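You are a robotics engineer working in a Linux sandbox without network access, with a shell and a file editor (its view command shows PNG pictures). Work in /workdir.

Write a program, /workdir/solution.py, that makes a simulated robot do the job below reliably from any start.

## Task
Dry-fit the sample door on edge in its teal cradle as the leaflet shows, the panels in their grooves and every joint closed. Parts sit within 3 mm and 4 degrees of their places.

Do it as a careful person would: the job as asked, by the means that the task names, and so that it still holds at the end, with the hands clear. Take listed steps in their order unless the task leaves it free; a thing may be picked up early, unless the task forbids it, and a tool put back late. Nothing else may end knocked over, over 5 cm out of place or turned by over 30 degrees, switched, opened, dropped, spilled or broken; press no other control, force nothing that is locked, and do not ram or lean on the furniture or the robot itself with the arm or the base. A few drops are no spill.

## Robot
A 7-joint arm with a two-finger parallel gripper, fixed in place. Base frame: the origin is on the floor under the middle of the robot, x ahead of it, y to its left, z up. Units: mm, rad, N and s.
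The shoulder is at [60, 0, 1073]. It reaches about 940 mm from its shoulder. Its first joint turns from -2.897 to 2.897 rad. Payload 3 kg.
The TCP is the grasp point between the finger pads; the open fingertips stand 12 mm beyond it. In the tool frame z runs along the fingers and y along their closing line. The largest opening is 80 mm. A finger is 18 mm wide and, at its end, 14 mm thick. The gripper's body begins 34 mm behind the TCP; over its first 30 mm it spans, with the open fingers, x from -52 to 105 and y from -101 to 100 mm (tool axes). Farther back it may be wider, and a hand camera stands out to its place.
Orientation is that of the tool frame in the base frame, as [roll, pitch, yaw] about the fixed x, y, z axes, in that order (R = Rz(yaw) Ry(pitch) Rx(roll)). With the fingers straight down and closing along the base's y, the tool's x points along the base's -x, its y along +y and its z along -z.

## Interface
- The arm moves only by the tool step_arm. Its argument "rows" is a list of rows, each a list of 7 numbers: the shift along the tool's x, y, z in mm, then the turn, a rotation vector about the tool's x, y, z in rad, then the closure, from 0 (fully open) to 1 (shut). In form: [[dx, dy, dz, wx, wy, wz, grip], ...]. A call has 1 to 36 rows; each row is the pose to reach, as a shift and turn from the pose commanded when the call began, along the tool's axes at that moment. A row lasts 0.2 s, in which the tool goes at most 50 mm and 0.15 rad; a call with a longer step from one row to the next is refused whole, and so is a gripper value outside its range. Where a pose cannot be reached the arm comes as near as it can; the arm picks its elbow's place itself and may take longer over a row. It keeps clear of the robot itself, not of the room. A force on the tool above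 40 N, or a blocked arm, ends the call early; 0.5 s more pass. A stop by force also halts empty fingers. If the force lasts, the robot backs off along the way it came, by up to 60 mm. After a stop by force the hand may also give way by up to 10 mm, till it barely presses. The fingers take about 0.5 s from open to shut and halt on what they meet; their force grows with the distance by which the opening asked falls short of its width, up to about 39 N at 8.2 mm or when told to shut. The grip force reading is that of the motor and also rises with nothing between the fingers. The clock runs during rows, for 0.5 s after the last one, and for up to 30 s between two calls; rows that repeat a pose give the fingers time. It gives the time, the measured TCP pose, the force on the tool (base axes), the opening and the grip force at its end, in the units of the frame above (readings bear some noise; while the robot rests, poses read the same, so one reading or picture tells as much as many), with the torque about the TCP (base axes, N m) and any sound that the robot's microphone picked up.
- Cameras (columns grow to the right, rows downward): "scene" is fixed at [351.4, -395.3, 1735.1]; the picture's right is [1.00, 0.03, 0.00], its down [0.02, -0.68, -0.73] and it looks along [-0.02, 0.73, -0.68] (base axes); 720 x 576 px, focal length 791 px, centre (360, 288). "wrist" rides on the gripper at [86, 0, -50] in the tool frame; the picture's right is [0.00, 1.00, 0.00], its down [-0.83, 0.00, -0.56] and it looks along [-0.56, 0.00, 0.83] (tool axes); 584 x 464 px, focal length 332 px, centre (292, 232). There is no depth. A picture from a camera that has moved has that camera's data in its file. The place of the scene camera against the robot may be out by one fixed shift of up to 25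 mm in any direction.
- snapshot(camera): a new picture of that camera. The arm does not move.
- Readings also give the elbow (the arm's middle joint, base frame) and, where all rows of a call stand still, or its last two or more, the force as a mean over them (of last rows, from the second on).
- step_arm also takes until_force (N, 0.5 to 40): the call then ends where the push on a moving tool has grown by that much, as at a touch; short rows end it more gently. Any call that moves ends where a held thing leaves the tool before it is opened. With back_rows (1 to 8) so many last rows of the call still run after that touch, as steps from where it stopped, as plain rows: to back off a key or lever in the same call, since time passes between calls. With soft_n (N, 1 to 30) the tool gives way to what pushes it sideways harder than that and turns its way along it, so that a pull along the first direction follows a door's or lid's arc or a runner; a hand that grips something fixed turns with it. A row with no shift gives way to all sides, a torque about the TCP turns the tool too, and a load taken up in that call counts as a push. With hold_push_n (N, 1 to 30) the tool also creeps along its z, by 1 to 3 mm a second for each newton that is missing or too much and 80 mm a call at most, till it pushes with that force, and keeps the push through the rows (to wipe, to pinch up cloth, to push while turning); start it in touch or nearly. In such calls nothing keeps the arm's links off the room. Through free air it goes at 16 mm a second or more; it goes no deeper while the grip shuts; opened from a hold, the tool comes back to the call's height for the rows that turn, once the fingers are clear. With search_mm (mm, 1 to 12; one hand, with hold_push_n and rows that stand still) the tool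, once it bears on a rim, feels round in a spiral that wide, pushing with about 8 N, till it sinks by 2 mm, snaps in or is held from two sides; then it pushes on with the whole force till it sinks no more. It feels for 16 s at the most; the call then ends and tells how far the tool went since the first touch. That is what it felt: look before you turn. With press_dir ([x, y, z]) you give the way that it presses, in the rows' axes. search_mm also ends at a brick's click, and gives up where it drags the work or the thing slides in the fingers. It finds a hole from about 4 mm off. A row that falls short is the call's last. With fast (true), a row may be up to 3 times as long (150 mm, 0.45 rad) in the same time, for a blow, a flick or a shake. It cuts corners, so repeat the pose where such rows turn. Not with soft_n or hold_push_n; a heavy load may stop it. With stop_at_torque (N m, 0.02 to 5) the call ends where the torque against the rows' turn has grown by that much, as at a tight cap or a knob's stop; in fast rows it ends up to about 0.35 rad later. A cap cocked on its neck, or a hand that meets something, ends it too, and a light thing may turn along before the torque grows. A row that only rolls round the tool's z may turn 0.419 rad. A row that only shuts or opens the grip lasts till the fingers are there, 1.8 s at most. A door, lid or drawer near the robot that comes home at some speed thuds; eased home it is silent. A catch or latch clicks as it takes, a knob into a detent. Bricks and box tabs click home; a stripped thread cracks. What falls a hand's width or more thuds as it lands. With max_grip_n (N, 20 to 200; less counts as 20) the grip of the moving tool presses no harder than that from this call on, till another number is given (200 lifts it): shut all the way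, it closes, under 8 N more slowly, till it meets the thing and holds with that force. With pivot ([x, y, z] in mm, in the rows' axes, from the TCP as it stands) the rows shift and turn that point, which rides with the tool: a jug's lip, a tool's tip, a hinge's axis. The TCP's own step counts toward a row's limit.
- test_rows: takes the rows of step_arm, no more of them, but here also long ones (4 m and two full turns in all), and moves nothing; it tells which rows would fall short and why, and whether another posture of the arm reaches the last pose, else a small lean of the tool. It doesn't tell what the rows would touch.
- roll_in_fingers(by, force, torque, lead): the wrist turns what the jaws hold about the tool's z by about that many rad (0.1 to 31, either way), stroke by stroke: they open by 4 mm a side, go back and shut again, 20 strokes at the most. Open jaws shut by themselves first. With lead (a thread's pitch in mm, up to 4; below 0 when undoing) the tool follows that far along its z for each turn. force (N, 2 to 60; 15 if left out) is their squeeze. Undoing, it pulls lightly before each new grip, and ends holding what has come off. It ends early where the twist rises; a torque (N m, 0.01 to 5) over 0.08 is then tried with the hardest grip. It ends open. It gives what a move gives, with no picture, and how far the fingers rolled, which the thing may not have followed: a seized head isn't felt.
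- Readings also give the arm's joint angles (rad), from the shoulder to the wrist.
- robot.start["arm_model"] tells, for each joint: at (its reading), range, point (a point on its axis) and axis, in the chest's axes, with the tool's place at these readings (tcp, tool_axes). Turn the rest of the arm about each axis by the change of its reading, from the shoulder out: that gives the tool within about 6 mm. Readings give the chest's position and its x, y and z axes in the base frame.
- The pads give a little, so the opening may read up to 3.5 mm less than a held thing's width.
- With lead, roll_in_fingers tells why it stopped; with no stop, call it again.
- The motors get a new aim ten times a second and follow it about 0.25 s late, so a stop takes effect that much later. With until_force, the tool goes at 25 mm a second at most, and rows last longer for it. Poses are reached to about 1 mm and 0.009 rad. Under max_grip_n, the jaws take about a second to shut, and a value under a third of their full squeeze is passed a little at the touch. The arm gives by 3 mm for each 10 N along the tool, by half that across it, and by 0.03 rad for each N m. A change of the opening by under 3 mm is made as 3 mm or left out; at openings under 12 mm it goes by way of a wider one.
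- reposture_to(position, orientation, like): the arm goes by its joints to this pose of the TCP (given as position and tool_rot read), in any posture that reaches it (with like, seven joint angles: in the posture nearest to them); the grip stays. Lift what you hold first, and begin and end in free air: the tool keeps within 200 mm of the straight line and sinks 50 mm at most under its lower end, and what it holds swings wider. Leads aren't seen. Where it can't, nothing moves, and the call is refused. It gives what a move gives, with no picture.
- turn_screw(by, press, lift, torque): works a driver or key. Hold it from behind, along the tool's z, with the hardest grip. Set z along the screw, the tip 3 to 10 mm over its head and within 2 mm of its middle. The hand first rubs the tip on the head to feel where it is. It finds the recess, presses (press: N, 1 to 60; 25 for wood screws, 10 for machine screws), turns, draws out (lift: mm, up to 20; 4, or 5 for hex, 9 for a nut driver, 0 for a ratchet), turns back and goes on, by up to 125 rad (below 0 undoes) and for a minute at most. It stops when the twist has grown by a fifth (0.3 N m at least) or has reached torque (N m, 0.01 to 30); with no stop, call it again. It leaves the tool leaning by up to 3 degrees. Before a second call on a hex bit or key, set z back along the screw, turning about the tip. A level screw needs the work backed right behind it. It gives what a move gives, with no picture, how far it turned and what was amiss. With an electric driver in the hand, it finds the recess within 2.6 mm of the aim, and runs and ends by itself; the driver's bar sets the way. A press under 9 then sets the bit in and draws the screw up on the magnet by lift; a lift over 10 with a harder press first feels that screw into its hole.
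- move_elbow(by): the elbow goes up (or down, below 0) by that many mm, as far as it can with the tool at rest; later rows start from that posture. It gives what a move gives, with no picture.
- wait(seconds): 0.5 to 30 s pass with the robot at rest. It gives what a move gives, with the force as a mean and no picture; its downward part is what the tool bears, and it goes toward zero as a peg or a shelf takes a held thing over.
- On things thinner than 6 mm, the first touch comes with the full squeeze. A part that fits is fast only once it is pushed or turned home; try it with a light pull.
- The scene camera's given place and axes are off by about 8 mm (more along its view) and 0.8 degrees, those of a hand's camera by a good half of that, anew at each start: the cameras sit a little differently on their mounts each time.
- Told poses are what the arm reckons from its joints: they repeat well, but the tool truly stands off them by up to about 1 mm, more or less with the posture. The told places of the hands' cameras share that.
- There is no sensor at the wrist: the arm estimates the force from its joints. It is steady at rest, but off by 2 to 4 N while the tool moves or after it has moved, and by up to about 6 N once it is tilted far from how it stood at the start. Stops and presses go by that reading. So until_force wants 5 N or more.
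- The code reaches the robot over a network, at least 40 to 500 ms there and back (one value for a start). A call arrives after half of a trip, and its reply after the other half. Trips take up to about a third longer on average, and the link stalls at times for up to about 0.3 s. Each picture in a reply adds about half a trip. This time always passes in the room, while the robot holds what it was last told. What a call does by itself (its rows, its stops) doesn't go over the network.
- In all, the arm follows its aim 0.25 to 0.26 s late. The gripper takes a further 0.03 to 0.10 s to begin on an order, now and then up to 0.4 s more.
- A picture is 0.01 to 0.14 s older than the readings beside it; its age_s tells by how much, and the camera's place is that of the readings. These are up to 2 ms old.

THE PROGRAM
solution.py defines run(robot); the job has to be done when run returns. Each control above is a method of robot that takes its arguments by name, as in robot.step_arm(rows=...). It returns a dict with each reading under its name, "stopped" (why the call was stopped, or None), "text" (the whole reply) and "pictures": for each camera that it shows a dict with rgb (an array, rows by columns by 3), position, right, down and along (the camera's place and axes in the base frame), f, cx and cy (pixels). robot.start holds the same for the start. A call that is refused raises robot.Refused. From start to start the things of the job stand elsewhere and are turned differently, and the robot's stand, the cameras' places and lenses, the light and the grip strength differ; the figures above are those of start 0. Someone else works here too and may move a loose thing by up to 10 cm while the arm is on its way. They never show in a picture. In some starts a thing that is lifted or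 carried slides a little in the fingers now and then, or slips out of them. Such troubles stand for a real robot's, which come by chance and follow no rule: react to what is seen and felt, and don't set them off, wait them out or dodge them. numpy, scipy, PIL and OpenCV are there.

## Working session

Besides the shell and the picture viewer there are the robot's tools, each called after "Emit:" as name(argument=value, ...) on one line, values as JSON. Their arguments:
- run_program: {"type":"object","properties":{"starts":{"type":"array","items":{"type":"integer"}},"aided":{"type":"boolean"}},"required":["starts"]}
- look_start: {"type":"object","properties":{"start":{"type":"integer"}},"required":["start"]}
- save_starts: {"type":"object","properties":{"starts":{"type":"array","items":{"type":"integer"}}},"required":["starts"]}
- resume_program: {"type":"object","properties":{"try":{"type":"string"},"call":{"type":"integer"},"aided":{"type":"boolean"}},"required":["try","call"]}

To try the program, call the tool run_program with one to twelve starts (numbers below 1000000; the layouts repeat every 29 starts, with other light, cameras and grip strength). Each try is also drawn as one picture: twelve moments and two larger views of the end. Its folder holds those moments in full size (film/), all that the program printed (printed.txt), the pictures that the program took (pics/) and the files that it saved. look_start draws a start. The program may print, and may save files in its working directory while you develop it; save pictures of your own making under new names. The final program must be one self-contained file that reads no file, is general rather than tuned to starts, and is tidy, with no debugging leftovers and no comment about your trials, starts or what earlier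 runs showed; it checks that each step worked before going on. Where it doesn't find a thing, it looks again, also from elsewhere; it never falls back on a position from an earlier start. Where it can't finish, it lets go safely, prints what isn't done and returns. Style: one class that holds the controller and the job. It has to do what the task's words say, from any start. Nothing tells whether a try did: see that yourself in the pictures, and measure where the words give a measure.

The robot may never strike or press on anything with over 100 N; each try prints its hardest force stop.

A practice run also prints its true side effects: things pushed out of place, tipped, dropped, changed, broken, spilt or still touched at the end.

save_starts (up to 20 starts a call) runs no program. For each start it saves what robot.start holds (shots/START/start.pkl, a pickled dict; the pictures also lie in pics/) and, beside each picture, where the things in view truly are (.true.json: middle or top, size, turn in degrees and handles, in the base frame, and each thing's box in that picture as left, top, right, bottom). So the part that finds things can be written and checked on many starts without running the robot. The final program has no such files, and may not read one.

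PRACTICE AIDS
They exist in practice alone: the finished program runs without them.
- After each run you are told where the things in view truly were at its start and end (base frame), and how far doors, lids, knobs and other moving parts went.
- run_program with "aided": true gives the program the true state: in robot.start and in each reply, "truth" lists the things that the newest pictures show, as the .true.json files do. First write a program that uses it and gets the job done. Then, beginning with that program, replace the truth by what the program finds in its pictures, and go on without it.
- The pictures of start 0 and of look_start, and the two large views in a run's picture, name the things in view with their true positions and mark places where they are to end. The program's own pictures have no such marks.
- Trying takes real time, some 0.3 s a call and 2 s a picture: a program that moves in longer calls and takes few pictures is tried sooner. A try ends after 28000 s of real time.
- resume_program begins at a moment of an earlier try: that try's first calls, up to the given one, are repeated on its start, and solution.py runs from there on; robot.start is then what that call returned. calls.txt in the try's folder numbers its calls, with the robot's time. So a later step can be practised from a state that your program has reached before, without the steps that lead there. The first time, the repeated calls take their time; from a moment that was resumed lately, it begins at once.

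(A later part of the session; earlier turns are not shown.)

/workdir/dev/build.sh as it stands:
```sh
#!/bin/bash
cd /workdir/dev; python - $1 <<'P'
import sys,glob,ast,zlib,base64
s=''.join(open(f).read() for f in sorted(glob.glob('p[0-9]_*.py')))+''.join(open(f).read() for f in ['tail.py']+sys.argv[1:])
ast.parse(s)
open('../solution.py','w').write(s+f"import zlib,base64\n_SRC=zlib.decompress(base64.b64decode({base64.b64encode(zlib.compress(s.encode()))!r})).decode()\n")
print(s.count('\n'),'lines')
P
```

```bash
cd /workdir/dev && cat p1_geom.py p2_arm.py p5_grasp.py; cat kinsim.py tail.py x_top.py
```

```text
"""Dry-fits the sample door in its cradle, in the order of the leaflet.

Poses are 4x4 matrices in mm. The kit frame has its origin on the board under the middle of the
cradle, x along the door (to the right, seen from the robot), y away from the robot and z up.
The frames of the parts lie as the kit frame does when the part stands in the door.
"""
from collections import Counter
from contextlib import suppress
from functools import cache
from itertools import islice, product, takewhile
from types import SimpleNamespace

import cv2
import numpy as np
from scipy.sparse.csgraph import dijkstra
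from scipy.spatial import ConvexHull
from scipy.spatial.transform import Rotation


# ---------------------------------------------------------------- poses

def shift(x=0.0, y=0.0, z=0.0):
    pose = np.eye(4)
    pose[:3, 3] = x, y, z
    return pose


def turn(x=0.0, y=0.0, z=0.0):
    """Rotation by a rotation vector given in degrees."""
    pose = np.eye(4)
    pose[:3, :3] = cv2.Rodrigues(np.radians([x, y, z], dtype=float))[0]
    return pose


def from_twist(twist):
    return shift(*twist[:3]) @ turn(*np.degrees(twist[3:]))


def to_twist(pose):
    return np.r_[pose[:3, 3], Rotation.from_matrix(pose[:3, :3]).as_rotvec()]


def inv(pose):
    return np.linalg.inv(pose)


def apply(pose, points):
    return np.asarray(points, float) @ pose[:3, :3].T + pose[:3, 3]


def apart(a, b):
    """Distance in mm and angle in degrees between two poses."""
    twist = to_twist(inv(a) @ b)
    return np.linalg.norm(twist[:3]), np.degrees(np.linalg.norm(twist[3:]))


# ---------------------------------------------------------------- shapes

def prism(outline, low, high, axis):
    """Corners and edges of an outline drawn out along an axis."""
    n = len(outline)
    corners = np.array([np.insert(np.array(p, float), axis, t) for t in (low, high) for p in outline])
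    pairs = [(k + i, k + (i + 1) % n) for k in (0, n) for i in range(n)] + [(i, i + n) for i in range(n)]
    return corners, corners[np.array(pairs)]


def block(x0, x1, y0, y1, z0, z1):
    return prism([(y0, z0), (y1, z0), (y1, z1), (y0, z1)], x0, x1, 0)


def tongue(x0, x1, heights):
    """Corners and edges of a 6 mm plate through these heights; at its tips it is chamfered."""
    rings = np.array([[(x1 - inset, y, z), (x0 + inset, y, z), (x0 + inset, -y, z), (x1 - inset, -y, z)]
                      for z in heights for inset, y in [(3, 1.8) if abs(z) > 62 else (0, 3)]], float)
    pairs = (rings[[0, -1]], np.roll(rings[[0, -1]], 1, 1)), (rings[:-1], rings[1:])
    return rings.reshape(-1, 3), np.concatenate([np.stack(pair, 2).reshape(-1, 2, 3) for pair in pairs])


def make_shape(prisms, spacing=3.0):
    """Points along the edges for fitting, hull planes for hiding and boxes for keeping clear."""
    points, directions, numbers = [], [], []
    for number, (a, b) in enumerate(np.concatenate([edges for _, edges in prisms])):
        length = np.linalg.norm(b - a)
        n = int(min(length / spacing, 12 + length / (3 * spacing)))
        points += [a + (b - a) * (i + 0.5) / n for i in range(n)]
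        directions += [(b - a) / length] * n
        numbers += [number] * n
    bounds = np.array([(corners.min(0), corners.max(0)) for corners, _ in prisms])
    return SimpleNamespace(
        points=np.array(points), directions=np.array(directions), numbers=np.array(numbers),
        corners=[corners for corners, _ in prisms],
        hulls=[np.unique(ConvexHull(corners).equations.round(5), axis=0) for corners, _ in prisms],
        box_poses=np.array([shift(*middle) for middle in bounds.mean(1)]),
        box_halves=(bounds[:, 1] - bounds[:, 0]) / 2)


def grooved_outline(low_groove, high_groove, mouth):
    """Section (width, thickness) of a stile or rail."""
    plain = [(22.5, -9.5), (22.5, 9.5)]
    grooved = [(22.5, -9.5), (22.5, -mouth), (12.5, -3.3), (12.5, 3.3), (22.5, mouth), (22.5, 9.5)]
    return (grooved if high_groove else plain) + [(-w, -t) for w, t in (grooved if low_groove else plain)]


def stile_shape(groove_up, ends_only=False):
    corners, edges = prism([(t, w) for w, t in grooved_outline(not groove_up, groove_up, 4.45)], -160, 160, 0)
    return make_shape([(corners, edges[edges[:, 0, 0] == edges[:, 1, 0]] if ends_only else edges)], 2.0)


def rail_shape(two_grooves):
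    tenons = [tongue(-12.5 if two_grooves else -22.5, 12.5, end * np.array([55, 61.5, 64.5])) for end in (-1, 1)]
    return make_shape([prism(grooved_outline(two_grooves, True, 3.3), -55, 55, 2)] + tenons)


def slots(places, half_length, height):
    return [block(x - half_length, x + half_length, y + side * 3.3, y + side * 18, 0, height)
            for x, y in places for side in (-1, 1)]


def cradle():
    prisms = [block(-185, 185, -45, 45, 0, CRADLE_FLOOR)]
    for end in (-1, 1):
        prisms.append(prism([(end * 160.6, CRADLE_FLOOR), (end * 178, CRADLE_FLOOR), (end * 178, 90),
                             (end * 166.6, 90), (end * 160.6, 69)], -16, 16, 1))
        for side in (-1, 1):
            prisms.append(prism([(side * 10.2, CRADLE_FLOOR), (side * 24, CRADLE_FLOOR), (side * 24, 34),
                                 (side * 13, 34)], end * 95, end * 160, 0))
    return prisms


def leaflet_shape():
    """The sheet leans back by 30 degrees from its foot."""
    shape = make_shape([prism([(0, 0), (1, 0), (153.5, 264), (152.5, 264)], -210, 210, 0)])
    shape.box_poses, shape.box_halves = np.array([turn(x=-30) @ shift(z=152.5)]), np.array([[210, 0.5, 152.5]])
    return shape


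def finger_shape(gap):
    outlines = ([(0, 11), (14, 11), (14, -6), (0, -6)], [(8, -6), (15, -3), (26, -22), (26, -36), (18, -36), (18, -22)])
    return make_shape([prism([(side * (gap / 2 + y), z) for y, z in outline], -9.5, 9.5, 0)
                       for side in (-1, 1) for outline in outlines])


def pad_shape():
    """The straight edges that the hand camera sees of the open fingers' dark pads."""
    right = np.array([[(8.65, 42, 9.5), (8.65, 48, 9.5)], [(8.65, 49.4, -4.6), (8.65, 49.4, 7.5)],
                      [(-8.65, 42, -5.65), (-8.65, 47.5, -5.65)], [(-7, 48.45, -5.65), (7, 48.45, -5.65)]])
    edges = np.concatenate([right, right * [1, -1, 1]])
    shape = make_shape([(edges.reshape(-1, 3), edges)], 0.6)
    shape.hulls = []
    return shape


CRADLE_FLOOR = 10.0
STILE_TOP = CRADLE_FLOOR + 45
MIDDLE = STILE_TOP + 55
HOLDER_HEIGHT = 11.0
PARTS = {"stile": 2, "rail": 3, "panel": 2}
HALF_SIZES = {"stile": np.array([160, 9.5, 22.5]), "rail": np.array([22.5, 9.5, 55]), "panel": np.array([55.2, 3, 64.5])}
HALF_TURNS = [np.eye(4), turn(z=180), turn(x=180), turn(y=180)]
RAIL_HOLDERS = [(-270, -60), (-360, -60), (-270, 50)]
PANEL_STANDS = [(310, -60), (310, 50)]
BOARD = [block(-440, 440, -160, 160, -12, 0)]
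SLOTS = slots(RAIL_HOLDERS, 29.6, HOLDER_HEIGHT) + slots(PANEL_STANDS, 49.3, 33)
SHAPES = {
    "kit": make_shape(BOARD + cradle() + SLOTS),
    "board": make_shape(BOARD),
    "cradle": make_shape(cradle()),
    "slots": make_shape(SLOTS),
    "pads": pad_shape(),
    "table": make_shape([block(-900, 900, -300, 700, -60, -12)]),
    "leaflet": leaflet_shape(),
    "bottom stile": stile_shape(True),
    "top stile": stile_shape(False),
    "stile ends": stile_shape(False, ends_only=True),
    "end rail": rail_shape(False),
    "mid rail": rail_shape(True),
    "rail": make_shape([block(-22.5, 22.5, -9.5, 9.5, -55, 55), block(-12.5, 12.5, -2.5, 2.5, -64, 64)]),
    "panel": make_shape([tongue(-55.2, 55.2, (-64.5, -61.5, 61.5, 64.5))], 1.0),
}


def body(kind, pose, sigma=None):
    """A thing in the scene; `step` is the step of the leaflet that it fulfils."""
    return SimpleNamespace(kind=kind, pose=pose, sigma=sigma, step=None, nudged=False)


def family(kind):
    return kind.split()[-1]


def upright(part):
    return part.pose[2, 2] > 0.9


def same_poses(kind, pose):
    """The poses in which a part looks the same as in this one."""
    turns = HALF_TURNS[:2] if "stile" in kind else HALF_TURNS[::2] if kind == "end rail" else HALF_TURNS
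    return [pose @ half_turn for half_turn in turns]


def top_up(part):
    """Of the poses that look the same, gives a part the one that is most upright."""
    part.pose = max(same_poses(part.kind, part.pose), key=lambda pose: pose[2, 2])


# ---------------------------------------------------------------- kinematics

LEAST_ROOM = 0.1
ELBOW_LIMIT = -30.0     # the arm stops for its own body when the elbow goes farther back


def arm_model(start):
    model = start["arm_model"]
    chest = shift(*start["chest position"])
    chest[:3, :3] = np.array(start["chest axes"]).T
    tool = shift(*model["tcp"])
    tool[:3, :3] = Rotation.from_matrix(np.array(model["tool_axes"]).T).as_matrix()
    axes = np.array(model["axis"]) @ chest[:3, :3].T
    axes /= np.linalg.norm(axes, axis=1, keepdims=True)
    low, high = np.array(model["range"]).T
    return SimpleNamespace(at=np.array(model["at"]), low=low, high=high, points=apply(chest, model["point"]),
                           axes=axes, cross=np.array([np.cross(np.eye(3), a) for a in axes]), tool=chest @ tool)


def forward(arm, joints):
    """Tool poses, joint points and joint axes for rows of joint angles."""
    chain = np.tile(np.eye(4), (len(joints), 1, 1))
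    points, axes = [], []
    for j, cross in enumerate(arm.cross):
        points.append(chain[:, :3, :3] @ arm.points[j] + chain[:, :3, 3])
        axes.append(chain[:, :3, :3] @ arm.axes[j])
        angle = (joints[:, j] - arm.at[j])[:, None, None]
        chain[:, :3, :3] = chain[:, :3, :3] @ (np.eye(3) + np.sin(angle) * cross + (1 - np.cos(angle)) * cross @ cross)
        chain[:, :3, 3] = points[-1] - chain[:, :3, :3] @ arm.points[j]
    return chain @ arm.tool, np.stack(points, 1), np.stack(axes, 1)


def solve_joints(arm, poses, joints, steps=40, relax=0.3):
    """Damped least squares that also eases away from the joint limits; gives joints and which ones arrived."""
    for step in range(steps):
        tool, points, axes = forward(arm, joints)
        spin = Rotation.from_matrix(poses[..., :3, :3] @ tool[:, :3, :3].transpose(0, 2, 1)).as_rotvec()
        error = np.c_[(poses[..., :3, 3] - tool[:, :3, 3]) / 300, spin][..., None]
        jac_t = np.concatenate([np.cross(axes, tool[:, None, :3, 3] - points) / 300, axes], 2)
        jac = jac_t.transpose(0, 2, 1)
        ease = np.exp((arm.low - joints) / 0.25) - np.exp((joints - arm.high) / 0.25)
        ease[:, 2] -= 0.15 * joints[:, 2]
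        ease[:, 4] -= 0.03 * joints[:, 4]
        forwards = np.cross(axes[:, :3], points[:, 3:4] - points[:, :3])[..., 0] / 300
        ease[:, :3] += forwards * np.minimum(np.exp((ELBOW_LIMIT - points[:, 3:4, 0]) / 60), 2)
        ease = ease[..., None] * relax * (step < steps - 8)
        change = (jac_t @ np.linalg.solve(jac @ jac_t + 1e-3 * np.eye(6), error - jac @ ease) + ease)[..., 0]
        change /= np.maximum(1, np.abs(change).max(1, keepdims=True) / 0.4)
        joints = np.clip(joints + change, arm.low, arm.high)
    return joints, np.linalg.norm(error[..., 0], axis=1) < 0.002


def joint_room(arm, joints):
    """The least distance to a joint limit, the stretched elbow or the robot's body, in rad.

    With the wrist nearly straight its rolling joints swing wide, so they need more room.
    """
    room = np.minimum(joints - arm.low, arm.high - joints)
    room[:, [4, 6]] -= 0.5 * np.exp(-(joints[:, 5:6] / 0.3) ** 2)
    elbow = (forward(arm, joints)[1][:, 2:4, 0] - ELBOW_LIMIT) / 200
    return np.c_[room, joints[:, 3] - 0.45, elbow + [0.1, 0]].min(1)


def postures(arm, pose, near):
    """Elbow-up joint angles that reach the pose, the roomiest and closest to `near` first."""
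    reach = pose[:3, 3] - arm.points[0]
    heading = np.arctan2(reach[1], reach[0])
    seeds = [near] + [[heading - 0.8 * swing, 0.5, swing, 1.8, twist, 0.8 - abs(twist) / 4, roll]
                      for swing, twist, roll in product((-1.0, 0.0, 1.0), (0.0, 2.2, -2.2), (-2.6, -0.8, 1.0))]
    joints, arrived = solve_joints(arm, pose, np.array(seeds))
    room = joint_room(arm, joints)
    heights = forward(arm, joints)[1][:, :, 2]
    elbow_up = (heights[:, 3] > (heights[:, 1] + heights[:, 5]) / 2 + 20) & (np.abs(joints[:, 2]) < 1.6)
    cost = 0.06 * np.abs(joints - near).sum(1) - 3 * np.minimum(room, 0.5) + 0.1 * np.abs(joints[:, 4])
    return [joints[i] for i in np.argsort(cost) if arrived[i] and elbow_up[i] and room[i] > LEAST_ROOM]


# ---------------------------------------------------------------- keeping clear

def boxes(bounds):
    """Poses and half sizes of boxes given as (x0, x1, y0, y1, z0, z1)."""
    bounds = np.array(bounds, float).reshape(-1, 3, 2)
    return np.array([shift(*middle) for middle in bounds.mean(2)]), np.ptp(bounds, axis=2) / 2


def boxes_of(bodies):
    return (np.concatenate([b.pose @ SHAPES[b.kind].box_poses for b in bodies]),
            np.concatenate([SHAPES[b.kind].box_halves for b in bodies]))


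def finger_boxes(gap):
    steps = [(0, 14, -6, 11.5), (4, 21, -14, -6), (8, 26, -36, -14)]
    return boxes([(-9, 9, side * (gap / 2 + y0), side * (gap / 2 + y1), z0, z1)
                  for side in (-1, 1) for y0, y1, z0, z1 in steps])


def hand_boxes():
    poses, halves = boxes([(-21, 21, -101, 101, -50, -34), (-26, 26, -101, 101, -70, -50),
                           (-31, 31, -102, 102, -108, -70), (-52, -28, -17, 17, -84, -44),
                           (30, 90, -13, 13, -105, -70), (-65, 65, -65, 65, -230, -108)])
    return np.concatenate([poses, [shift(91, 0, -66) @ turn(y=-34)]]), np.concatenate([halves, [[14, 14, 14]]])


def clearance(poses, moving, fixed):
    """For each pose of a set of moving boxes, their least gap to the fixed boxes (below 0: overlap)."""
    (own, a), (others, b) = moving, fixed
    relative = inv(others) @ (np.reshape(poses, (-1, 1, 4, 4)) @ own)[:, :, None]
    rot, t = relative[..., :3, :3], relative[..., :3, 3:]
    size, a, b = np.abs(rot), a[:, None, None, :], b[:, :, None]
    faces = np.maximum(np.abs(t[..., 0]) - b[..., 0] - (size * a).sum(-1),
                       np.abs((rot * t).sum(-2)) - a[..., 0, :] - (size * b).sum(-2))
    one, two = [1, 2, 0], [2, 0, 1]
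    edges = (np.abs(t[..., two, :] * rot[..., one, :] - t[..., one, :] * rot[..., two, :])
             - b[..., one, :] * size[..., two, :] - b[..., two, :] * size[..., one, :]
             - a[..., one] * size[..., two] - a[..., two] * size[..., one]) / np.sqrt(np.maximum(1 - rot ** 2, 1e-4))
    return np.maximum(faces.max(-1), np.where(size < 0.999, edges, -np.inf).max((-1, -2))).min((1, 2))


def gap_between(bodies, others):
    return clearance(np.eye(4), boxes_of(bodies), boxes_of(others))[0]


def link_clearance(arm, joints, frame, fixed):
    """The same for the forearm and the wrist, whose motor stands out to one side; the boxes are given in `frame`."""
    _, points, axes = forward(arm, joints)
    elbow, wrist = points[:, 3], points[:, 5]
    balls = apply(inv(frame), np.stack([elbow, (elbow + wrist) / 2, wrist, wrist + 60 * axes[:, 5]], 1))
    local = np.einsum("mij,nkj->nkmi", inv(fixed[0])[:, :3], np.dstack([balls, np.ones(balls.shape[:2])]))
    return (np.linalg.norm(np.maximum(np.abs(local) - fixed[1], 0), axis=-1).min(2) - [70, 70, 70, 57]).min(1)

# ---------------------------------------------------------------- grasps

HAND = hand_boxes()
HOVER = 70.0            # from how far off a part is measured before it is gripped
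FINGERTIP = 11.5        # how far the fingers reach beyond the TCP


def option(cost, pose, settled, width, opening, firm=False):
    """A way to hold a part: the tool's pose in the part's frame as it comes, and once the pads have squared the part.

    In a firm grasp the part hangs below the fingers and keeps its place in them.
    """
    return SimpleNamespace(cost=cost, pose=pose, settled=settled, width=width, opening=opening, firm=firm)


def points_down(tool):
    return tool[..., 2, 2] < -0.3


def top_grasps(part):
    """Grasps over the top edge of a part, across its thickness."""
    _, half, top = HALF_SIZES[family(part.kind)]
    if "stile" in part.kind:
        places, depths, rolls = (0, -30, 30, -60, 60), (18, 13, 9, 6), (0, -3, 3, -5.5, 5.5, -8, 8, -13, 13)
    else:
        places, depths, rolls = (0,), (24 if part.kind == "panel" else 18, 14), (0,)
    options = []
    for x, depth, roll, heading, tilt in product(places, depths, rolls, (0, 180), (0, -12, 12, -24, 24)):
        poses = (shift(x, 0, top - depth) @ turn(z=heading) @ turn(x=r) @ turn(y=tilt) @ turn(x=180) for r in (roll, 0))
        cost = (x / 21) ** 2 + abs(roll) / 4 + abs(tilt) / 8 + (depths[0] - depth) / 12 + (depth < 8) / 2 + 4 * (abs(roll) > 10)
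        options.append(option(cost, *poses, 2 * half, 2 * half + 22, firm=True))
    return options


def upper_sides(part):
    """For each long side that faces up, two frames with y into it and z along it, and the part's half sizes in them."""
    lengthwise = turn(y=90 * ("stile" in part.kind))
    frames = [lengthwise @ turn(z=side) @ turn(y=end) for side, end in product((0, 90, 180, 270), (0, 180))]
    return [(frame, np.abs(frame[:3, :3]).T @ HALF_SIZES[family(part.kind)])
            for frame in frames if (part.pose @ frame)[2, 1] < -0.3]


def side_grasps(part, places, leans, rolls=(0,)):
    """Grasps over a long side of a lying rail or stile; `lean` is the fingers' angle to its length, 90 being square."""
    options = []
    for frame, (across, high, _) in upper_sides(part):
        depths = (5.5, 3, 0.5) if high < 10 else (16, 10, 5)
        for (i, place), (j, lean), (k, depth), roll in product(*map(enumerate, (places, leans, depths)), rolls):
            poses = [frame @ shift(0, depth - high, place) @ turn(z=r) @ turn(x=lean) @ turn(z=-90) @ turn(x=180) for r in (roll, 0)]
            options += [option(0.5 * i + 0.5 * j + 0.83 * k + abs(roll) / 4 + n, *poses, 2 * across, 2 * across + room)
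                        for n, room in enumerate((27, 15, 8)) if room > 5 + abs(roll) / 3]
    return options


def moving_grasps(part):
    """All grasps by which a stile or rail can be moved elsewhere as it is."""
    if upright(part):
        return top_grasps(part)
    return side_grasps(part, (0, 15, -15, 30, -30, 40, -40, 48, -48), (90, 75, 105, 60, 120, 50), (0, -6, 6, -12, 12))


def easy_grasps(part):
    """A few grasps of a lying part that leave the fingers plenty of room."""
    return [grasp for grasp in side_grasps(part, (0, 35, -35), (90, 60, 120)) if grasp.opening > grasp.width + 20]


def scoops():
    """Grasps of a leaning panel's edge or corner. The hand may come in steeper than the panel, which then swings into line."""
    anchors = [(x, 64.5, 0) for x in (0, -35, 35)] + [(side * 55, z, side * tilt) for side in (-1, 1)
                                                      for z, tilt in ((64.5, 45), (64.5, 32), (64.5, 55), (42, 55), (20, 55))]
    options = []
    for flip, (x, z, tilt), skew, side, reach in product(HALF_TURNS, anchors, (0, 15, 28, 38, 47, 55, 62), (-1, 1), (20, 14, 7)):
        edge = flip @ shift(x, 0, z) @ turn(y=tilt) @ turn(x=180)
        depth = reach + 6 * bool(tilt)
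        span = (depth * np.sin(np.radians(skew)) + 6) / np.cos(np.radians(skew))
        pose = edge @ shift(y=-3 * side) @ turn(x=skew * side) @ shift(0, side * span / 2, depth - FINGERTIP)
        cost = skew / 15 + (20 - reach) ** 2 / 36 + abs(x) / 70 + abs(tilt) / 60 + (64.5 - z) / 30
        options.append(option(cost, pose, edge @ shift(z=depth - FINGERTIP), 6.0, span + 16))
    return options


def end_grasps(part):
    """Grasps near the ends of a stile, by which it can be pulled but not lifted."""
    return side_grasps(part, (120, -120, 143, -143, 90, -90), (90, 65, 115, 45, 135)) if "stile" in part.kind else []


def fingertip_presses(part):
    """Ways to put both fingertips on the upper side of a rail or stile; wide apart and in the middle they steer it best."""
    options = []
    for frame, (_, high, length) in upper_sides(part):
        ends = (length - 30, 30 - length)
        spreads = [(56, 0, 0), *product([22], ends, [0]), *product([12], (0, *ends), (-45, 45, 90))]
        for (opening, place, yaw), lean in product(spreads, (0, 10, -10, 20, -20, 35, -35, 48, -48)):
            pose = (frame @ shift(0, -high, place) @ turn(y=yaw) @ turn(z=lean) @ turn(x=-90)
                    @ shift(-9 * np.sign(lean), 0, -FINGERTIP))
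            options.append(option(abs(lean) / 30 - opening / 15 + abs(place) / length, pose, pose, 0.0, opening))
    return options


def drag_moves(part):
    """Rows of motions by which a part could be dragged, the shortest first: across and round, then along its length."""
    for frame, (_, _, length) in upper_sides(part)[:1]:
        middle = shift(*part.pose[:3, 3]) @ turn(z=np.degrees(np.arctan2(*(part.pose @ frame)[1::-1, 2])))
        lengths = [d for d in range(-250, 251, 25) if abs(d) < 1.7 * length]
        moves = product(lengths, (0, 18, -18, 35, -35, 60, -60), np.array([0, 1, -1, 2, -2]) * 1650 / length)
        for along, across, yaw in sorted(moves, key=lambda move: np.hypot(*move[:2]) + abs(move[2]) * length / 55):
            yield np.array([middle @ shift(along * max(t - 1, 0), across * min(t, 1)) @ turn(z=yaw * min(t, 1)) @ inv(middle)
                            for t in np.linspace(0, 2, 13)])


def hand_is_clear(poses, opening, obstacles, margin=1.0):
    """For each tool pose, whether fingers and hand keep clear of the obstacles."""
    poses = np.reshape(poses, (-1, 4, 4))
    near = np.linalg.norm(obstacles[0][:, :3, 3] - poses[:, :3, 3].mean(0), axis=1) - np.linalg.norm(obstacles[1], axis=1)
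    near = near < 250 + np.linalg.norm(np.ptp(poses[:, :3, 3], axis=0))
    obstacles = obstacles[0][near], obstacles[1][near]
    if not near.any():
        return np.ones(len(poses), bool)
    return (clearance(poses, finger_boxes(opening), obstacles) > margin) & (clearance(poses, HAND, obstacles) > margin + 3)


def way_out(tool, opening, obstacles, part):
    """The direction in which the open hand can leave a part: straight up or else backwards; None if it has no room.

    With the part in its fingers it always goes straight up.
    """
    def is_clear(way, things):
        return hand_is_clear([shift(*way * d) @ tool for d in (0, 12, 24, 35, HOVER)], opening, things).all()

    up, back = np.array([0, 0, 1.0]), -tool[:3, 2]
    if not (hand_is_clear(tool, opening, obstacles)[0] and is_clear(up, obstacles)):
        return None
    if back[2] > 0.6 and (part is None or is_clear(up, part)):
        return up
    return back if is_clear(back, obstacles) and (part is None or is_clear(back, part)) else None
from lib import *
import copy
LY=pickle.load(open('cache/layouts.pkl','rb'))
OUT=[]
def log(*a):
    if a[0] in('pick','drag','MISHAP'): OUT.append(f"{a[0]}:{a[1] if a[0]=='MISHAP' else a[1][:3]}"+(f'{a[2]:.1f}' if a[0]=='pick' else f'{(a[3]-a[2]).round()}{a[4][1]:.0f}w{a[7]:.0f}' if a[0]=='drag' else ''))
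    if a[0]=='END': OUT.append(str(a[1]))
import lib; lib.log=log; lib.print=lambda *a,**k:0
class Sim(DoorFitter):
    def __init__(s,lay):
        kit,B,L,arm,q0=copy.deepcopy(LY[lay])
        s.arm=arm; s.frame=kit; s.q=q0; s.T=forward(arm,q0[None])[0][0]; s.aim=s.T; s.bias=np.eye(4); s.closure=0; s.g=80
        s.fixtures=[KIT,TABLE,L]; s.parts=B; s.go_to=None; s.held=None; s.misses=[]; s.reading={'stopped':None,'grip_force':0,'force':0}; s.n=0
    tool=property(lambda s:inv(s.frame)@s.T); joints=property(lambda s:s.q); gap=property(lambda s:s.g)
    def find_kit(s): s.go_to_look(*SURVEY[-1])
    def survey(s): pass
    def look(s): return None
    def hover(s,plan):
        s.set_fingers(80); s.travel(shift(*HOVER*plan.start.way)@plan.part.pose@plan.grasp.pose,plan.start.joints); s.misses.append(np.eye(4)); s.set_fingers(plan.grasp.opening)
    def check_hold(s): return True
    def inspect(s):
        s.g=80; s.go_to_look(*FRONT)
        for p in s.parts: p.step=next((t for t in LEAFLET if in_place(p,t)),None)
        return True
    def note(s):
        s.aim=s.T
        if s.held: s.held.pose=s.tool@s.in_hand
    def glide(s,goal,pace=25,touch=None):
        q=s.q[None]
        T0=s.T; tw=to_twist(inv(T0)@s.frame@goal)
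        for k in (.25,.5,.75,1):
            q,ok=solve_joints(s.arm,T0@from_twist(tw*k),q,20,.1)
        if not ok[0]: OUT.append('SHORT')
        s.q=q[0]; s.T=s.frame@goal; s.note(); return touch==7
    def swing(s,j,splits=0): s.n+=1; s.q=j; s.T=forward(s.arm,j[None])[0][0]; s.note()
    def set_fingers(s,o): s.g=o if o else s.w
    def grip(s,plan): s.w=plan.grasp.width; super().grip(plan)
    def lower(s,pose): s.glide(s.tool_for(pose)); return 0
if __name__=='__main__':
  for lay in map(int,sys.argv[1:]) if len(sys.argv)>1 else range(29):
    OUT.clear(); t=time.time(); f=Sim(lay)
    f.go_to_look(*SURVEY[-1])
    try: f.work()
    except Mishap as m: OUT.append('FAIL')
    print(lay,round(time.time()-t),f.n,' '.join(OUT).replace('pick:',''),flush=True)


# ---- development only
import pickle, time, traceback
_T0 = time.time(); _N = [0]
def _fmt(a):
    if isinstance(a, SimpleNamespace): return a.kind[:3] + _fmt(a.pose[:3, 3].round()) + (f"{a.support:.2f}" if hasattr(a, "support") else "")
    if isinstance(a, np.ndarray) and a.shape == (6,): a = a * [1, 1, 1, 57.3, 57.3, 57.3]
    if isinstance(a, (list, tuple, np.ndarray)): return "[" + " ".join(_fmt(x) for x in a) + "]"
    if isinstance(a, (float, np.floating)): return f"{a:.2f}".rstrip("0").rstrip(".") if abs(a) < 1 else f"{a:.1f}".rstrip("0").rstrip(".")
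    return str(a)
_LOG = []
def log(*a):
    _LOG.append(f"{_N[0]} " + " ".join(_fmt(x) for x in a))
    if globals().get("VERBOSE"): print(_LOG[-1], flush=True)
class _Rec:
    def __init__(s, robot):
        s.robot, s.Refused, s.start, s.calls = robot, robot.Refused, robot.start, []
    def __getattr__(s, name):
        def call(**k):
            _N[0] += 1
            try: r = getattr(s.robot, name)(**k)
            except s.Refused as e:
                s.calls.append((name, k, str(e))); log("REFUSED", name, str(e)[:200]); raise
            c = dict(r)
            if c.get("pictures"): c["pictures"] = {n: dict(p, rgb=cv2.imencode(".png", p["rgb"])[1]) for n, p in c["pictures"].items()}
            s.calls.append((name, k, c)); return r
        return call
_run = run
_ch = DoorFitter.check_hold
def _check_hold(self):
    if DEV_SCENE: self.robot.snapshot(camera="scene")
    return _ch(self)
DoorFitter.check_hold = _check_hold
DEV_SCENE = False
import copy, sys
_STATES = {}
def _state(f, where):
    return copy.deepcopy(dict(where=where, frame=f.frame, mount=f.mount, parts=f.parts, held=f.held, errand=f.errand, gripped=f.gripped, in_hand=f.in_hand,
                              leaflet=f.fixtures[2:], tool=f.tool, gap=f.gap, joints=f.joints, aim=f.aim, bias=f.bias, closure=f.closure))
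_look = DoorFitter.look
def _looked(self):
    view = _look(self)
    _STATES[_N[0]] = dict(_state(self, sys._getframe(1).f_code.co_name), error=view.error)
    return view
DoorFitter.look = _looked
def run(robot):
    rec = _Rec(robot)
    try: _run(rec)
    except Exception: log(traceback.format_exc())
    finally:
        pickle.dump(dict(start=rec.start, calls=rec.calls, source=_SRC, states=_STATES), open("rec.pkl", "wb"))
        open("log.txt", "w").write("\n".join(_LOG) + "\n")
        print("calls", _N[0], "real", round(time.time() - _T0), "|", _LOG[-1][-150:])


class Dropper(DoorFitter):
    def seat(self, pose, entry):
        if self.held.kind == "top stile" and len(self.steps_left()) == 1 and pose[2, 3] > 150 and self.todo:
            self.todo -= 1
            x, y = self.rng.uniform(0, 130), self.rng.uniform(32, 85)
            self.glide(self.tool_for(shift(x, y, 45) @ pose), 10)
            self.glide(self.tool_for(shift(x, y, self.rng.uniform(-30, 30)) @ pose), 10, 10)
            part, self.held = self.held, None
            log("DROPPED", part.kind, part.pose[:3, 3])
            self.set_fingers(self.gap + 12)
            part.pose = self.errand.start.pose
            raise Mishap("dropped")
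        super().seat(pose, entry)
    def work(self):
        self.rng = np.random.default_rng(int(abs(self.robot.start["pictures"]["scene"]["f"]) * 1000))
        self.todo = 2
        super().work()
def _run(robot): Dropper(robot).work()
```

```bash
cd /workdir/dev && cat lib.py && ./build.sh && (timeout 560 python kinsim.py 0 1 2 3 4 5 6 7 8 9 10 11 12 13 14 > k1.txt 2>&1 & timeout 560 python kinsim.py 15 16 17 18 19 20 21 22 23 24 25 26 27 28 > k2.txt 2>&1; wait); cat k1.txt k2.txt
```

```text
import sys,os,time,glob
os.environ.setdefault('OMP_NUM_THREADS','1')
sys.path.insert(0,'/workdir/dev')
for f in sorted(glob.glob('/workdir/dev/p[0-9]_*.py')): exec(compile(open(f).read(),f,'exec'))
from data import *
np.set_printoptions(suppress=True,linewidth=200,precision=2)
def draw(view,things,others=[],sc=1,col=(255,0,255)):
    im=cv2.resize(view.image.clip(0,255).astype(np.uint8),None,fx=sc,fy=sc,interpolation=cv2.INTER_CUBIC)
    for t in things:
        P=apply(t.pose,SHAPES[t.kind].points);u=project(view,P)[~hidden(view,P,things+others)]
        for a in u[in_frame(view,u)]: cv2.circle(im,tuple(np.round(((a+.5)*sc-.5)*8).astype(int)),6,col,-1,cv2.LINE_AA,3)
    return im
def calib(D):
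    V=[make_view(x,np.eye(4),x['tool']) for x in D['shots'][:5]]
    m=mount_from_pads(V)
    V=[make_view(x,np.eye(4),x['tool'],80,m) for x in D['shots'][:5]]
    sc,k=find_cradle(V[0],[60,0],732)
    kit=body('kit',k,[20,20,10,.01,.01,3])
    fit(V[:1],[kit],[],[10,7,5,3]);fit(V,[kit],[],[12,9,6])
    fit(V,[kit],[],[6,5,4,3,2,1.5,1.5],True,True)
    W=[make_view(x,kit.pose,inv(kit.pose)@x['tool'],80,V[0].mount) for x in D['shots']]
    for w in W: fit([w],[body('kit',np.eye(4),FIXED)],[],[5,3,2,1.5],True)
    return kit.pose,W
def truth(D,kit):
    out=[]
    for x in D['truth']:
        if x['name'] in('door stile','end rail','mid rail','door panel'):
            out.append((x['name'],apply(inv(kit),x['centre']),(x['yaw']-np.degrees(np.arctan2(kit[1,0],kit[0,0]))+180)%360-180,x['tilt']))
    return out
def cviews(s):
    D=load(s); c=pickle.load(open(f'/workdir/dev/cache/c{s}.pkl','rb')); k=c['kit']
    W=[make_view(x,k,inv(k)@x['tool'],80,c['mount']) for x in D['shots']]
    for w,e in zip(W,c['err']): w.error=e; w.camera=w.told@e@w.mount
    return D,k,W
1750 lines
0 22 42 bot0.0 top0.0 end0.8 pan0.0 mid0.0 mid0.0 end2.7 pan0.0 top0.0 
1 26 47 bot0.0 top0.0 end3.3 pan0.0 mid0.8 mid0.0 end2.3 end0.8 end0.0 pan0.0 top0.0 
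2 43 50 bot0.0 top0.0 end0.5 pan0.0 mid2.3 mid0.8 mid0.0 end1.8 pan0.0 top0.0 
3 47 44 bot0.0 top0.0 end0.8 pan0.0 mid2.2 mid0.0 end1.5 end2.3 pan0.0 top0.8 
4 26 41 bot0.8 top0.0 end0.8 pan0.0 mid0.0 mid0.0 end4.8 pan0.0 top0.0 
5 62 53 bot0.0 top0.0 end0.8 pan0.0 mid3.3 mid0.8 mid0.0 end2.3 end0.8 pan0.0 top0.0 
6 102 55 bot0.0 top0.0 drag:end[-12.  14.   0.]60w0 SHORT end1.0 end0.0 pan0.0 mid0.8 mid0.0 end3.8 end0.8 pan0.0 top0.0 
7 66 50 bot0.8 top0.0 drag:end[ 1. 18.  0.]30w0 end5.7 end0.8 pan0.0 mid3.3 mid0.0 end0.8 pan0.0 top0.0 
8 54 53 bot0.0 top2.1 end0.5 end2.3 pan0.0 mid0.8 mid0.0 end1.5 end2.8 pan0.0 top0.8 
9 48 45 bot0.0 top0.0 end0.5 end0.8 pan0.0 mid0.0 mid0.0 end0.8 pan0.0 top0.0 
10 21 49 bot0.0 top0.0 end0.5 end0.0 pan0.0 mid1.5 mid0.8 mid0.0 end4.7 pan0.0 top0.0 
11 34 40 bot0.4 top0.0 end0.8 pan0.0 mid1.3 mid0.0 end0.8 pan0.0 top0.0 
15 33 48 bot0.0 top0.0 drag:mid[25.  0.  0.]0w0 end3.2 pan0.0 mid1.3 mid0.8 mid0.0 end0.8 pan0.0 top0.0 
16 51 49 bot0.0 top2.1 end2.3 pan0.0 mid3.2 mid0.8 mid0.0 end2.3 pan0.0 top0.0 
17 45 51 bot0.0 top0.4 end0.0 end0.0 pan0.0 mid0.0 mid0.0 end4.7 end0.0 pan0.0 top0.0 
18 36 47 bot0.0 top0.4 end0.8 pan0.0 mid1.3 mid0.0 end2.3 end0.8 pan0.0 top0.0 
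19 73 50 bot0.0 top0.0 end0.0 pan0.0 mid0.8 mid0.0 end5.3 end0.8 pan0.0 top0.0 
20 28 43 bot3.5 top0.8 end9.3 end0.8 pan0.0 mid4.7 mid0.0 end0.8 pan0.0 top0.0 
21 46 44 bot0.0 top0.0 end0.8 pan0.0 mid0.8 mid0.0 end1.5 end0.8 pan0.0 top0.0 
22 32 46 bot0.0 top0.0 end0.8 pan0.0 mid0.8 mid0.0 end0.0 end1.3 pan0.0 top0.0 
23 48 41 bot0.0 top0.0 end0.8 pan0.0 mid1.0 mid0.0 end1.8 pan0.0 top0.8 
24 73 53 bot0.0 top0.0 mid0.0 end3.3 pan0.0 mid0.8 mid0.0 end5.7 end0.8 pan0.0 top0.0 
25 57 55 bot0.0 top0.0 end3.2 end0.0 pan0.0 mid0.8 mid0.0 end2.5 end2.8 pan0.0 top0.8 
```

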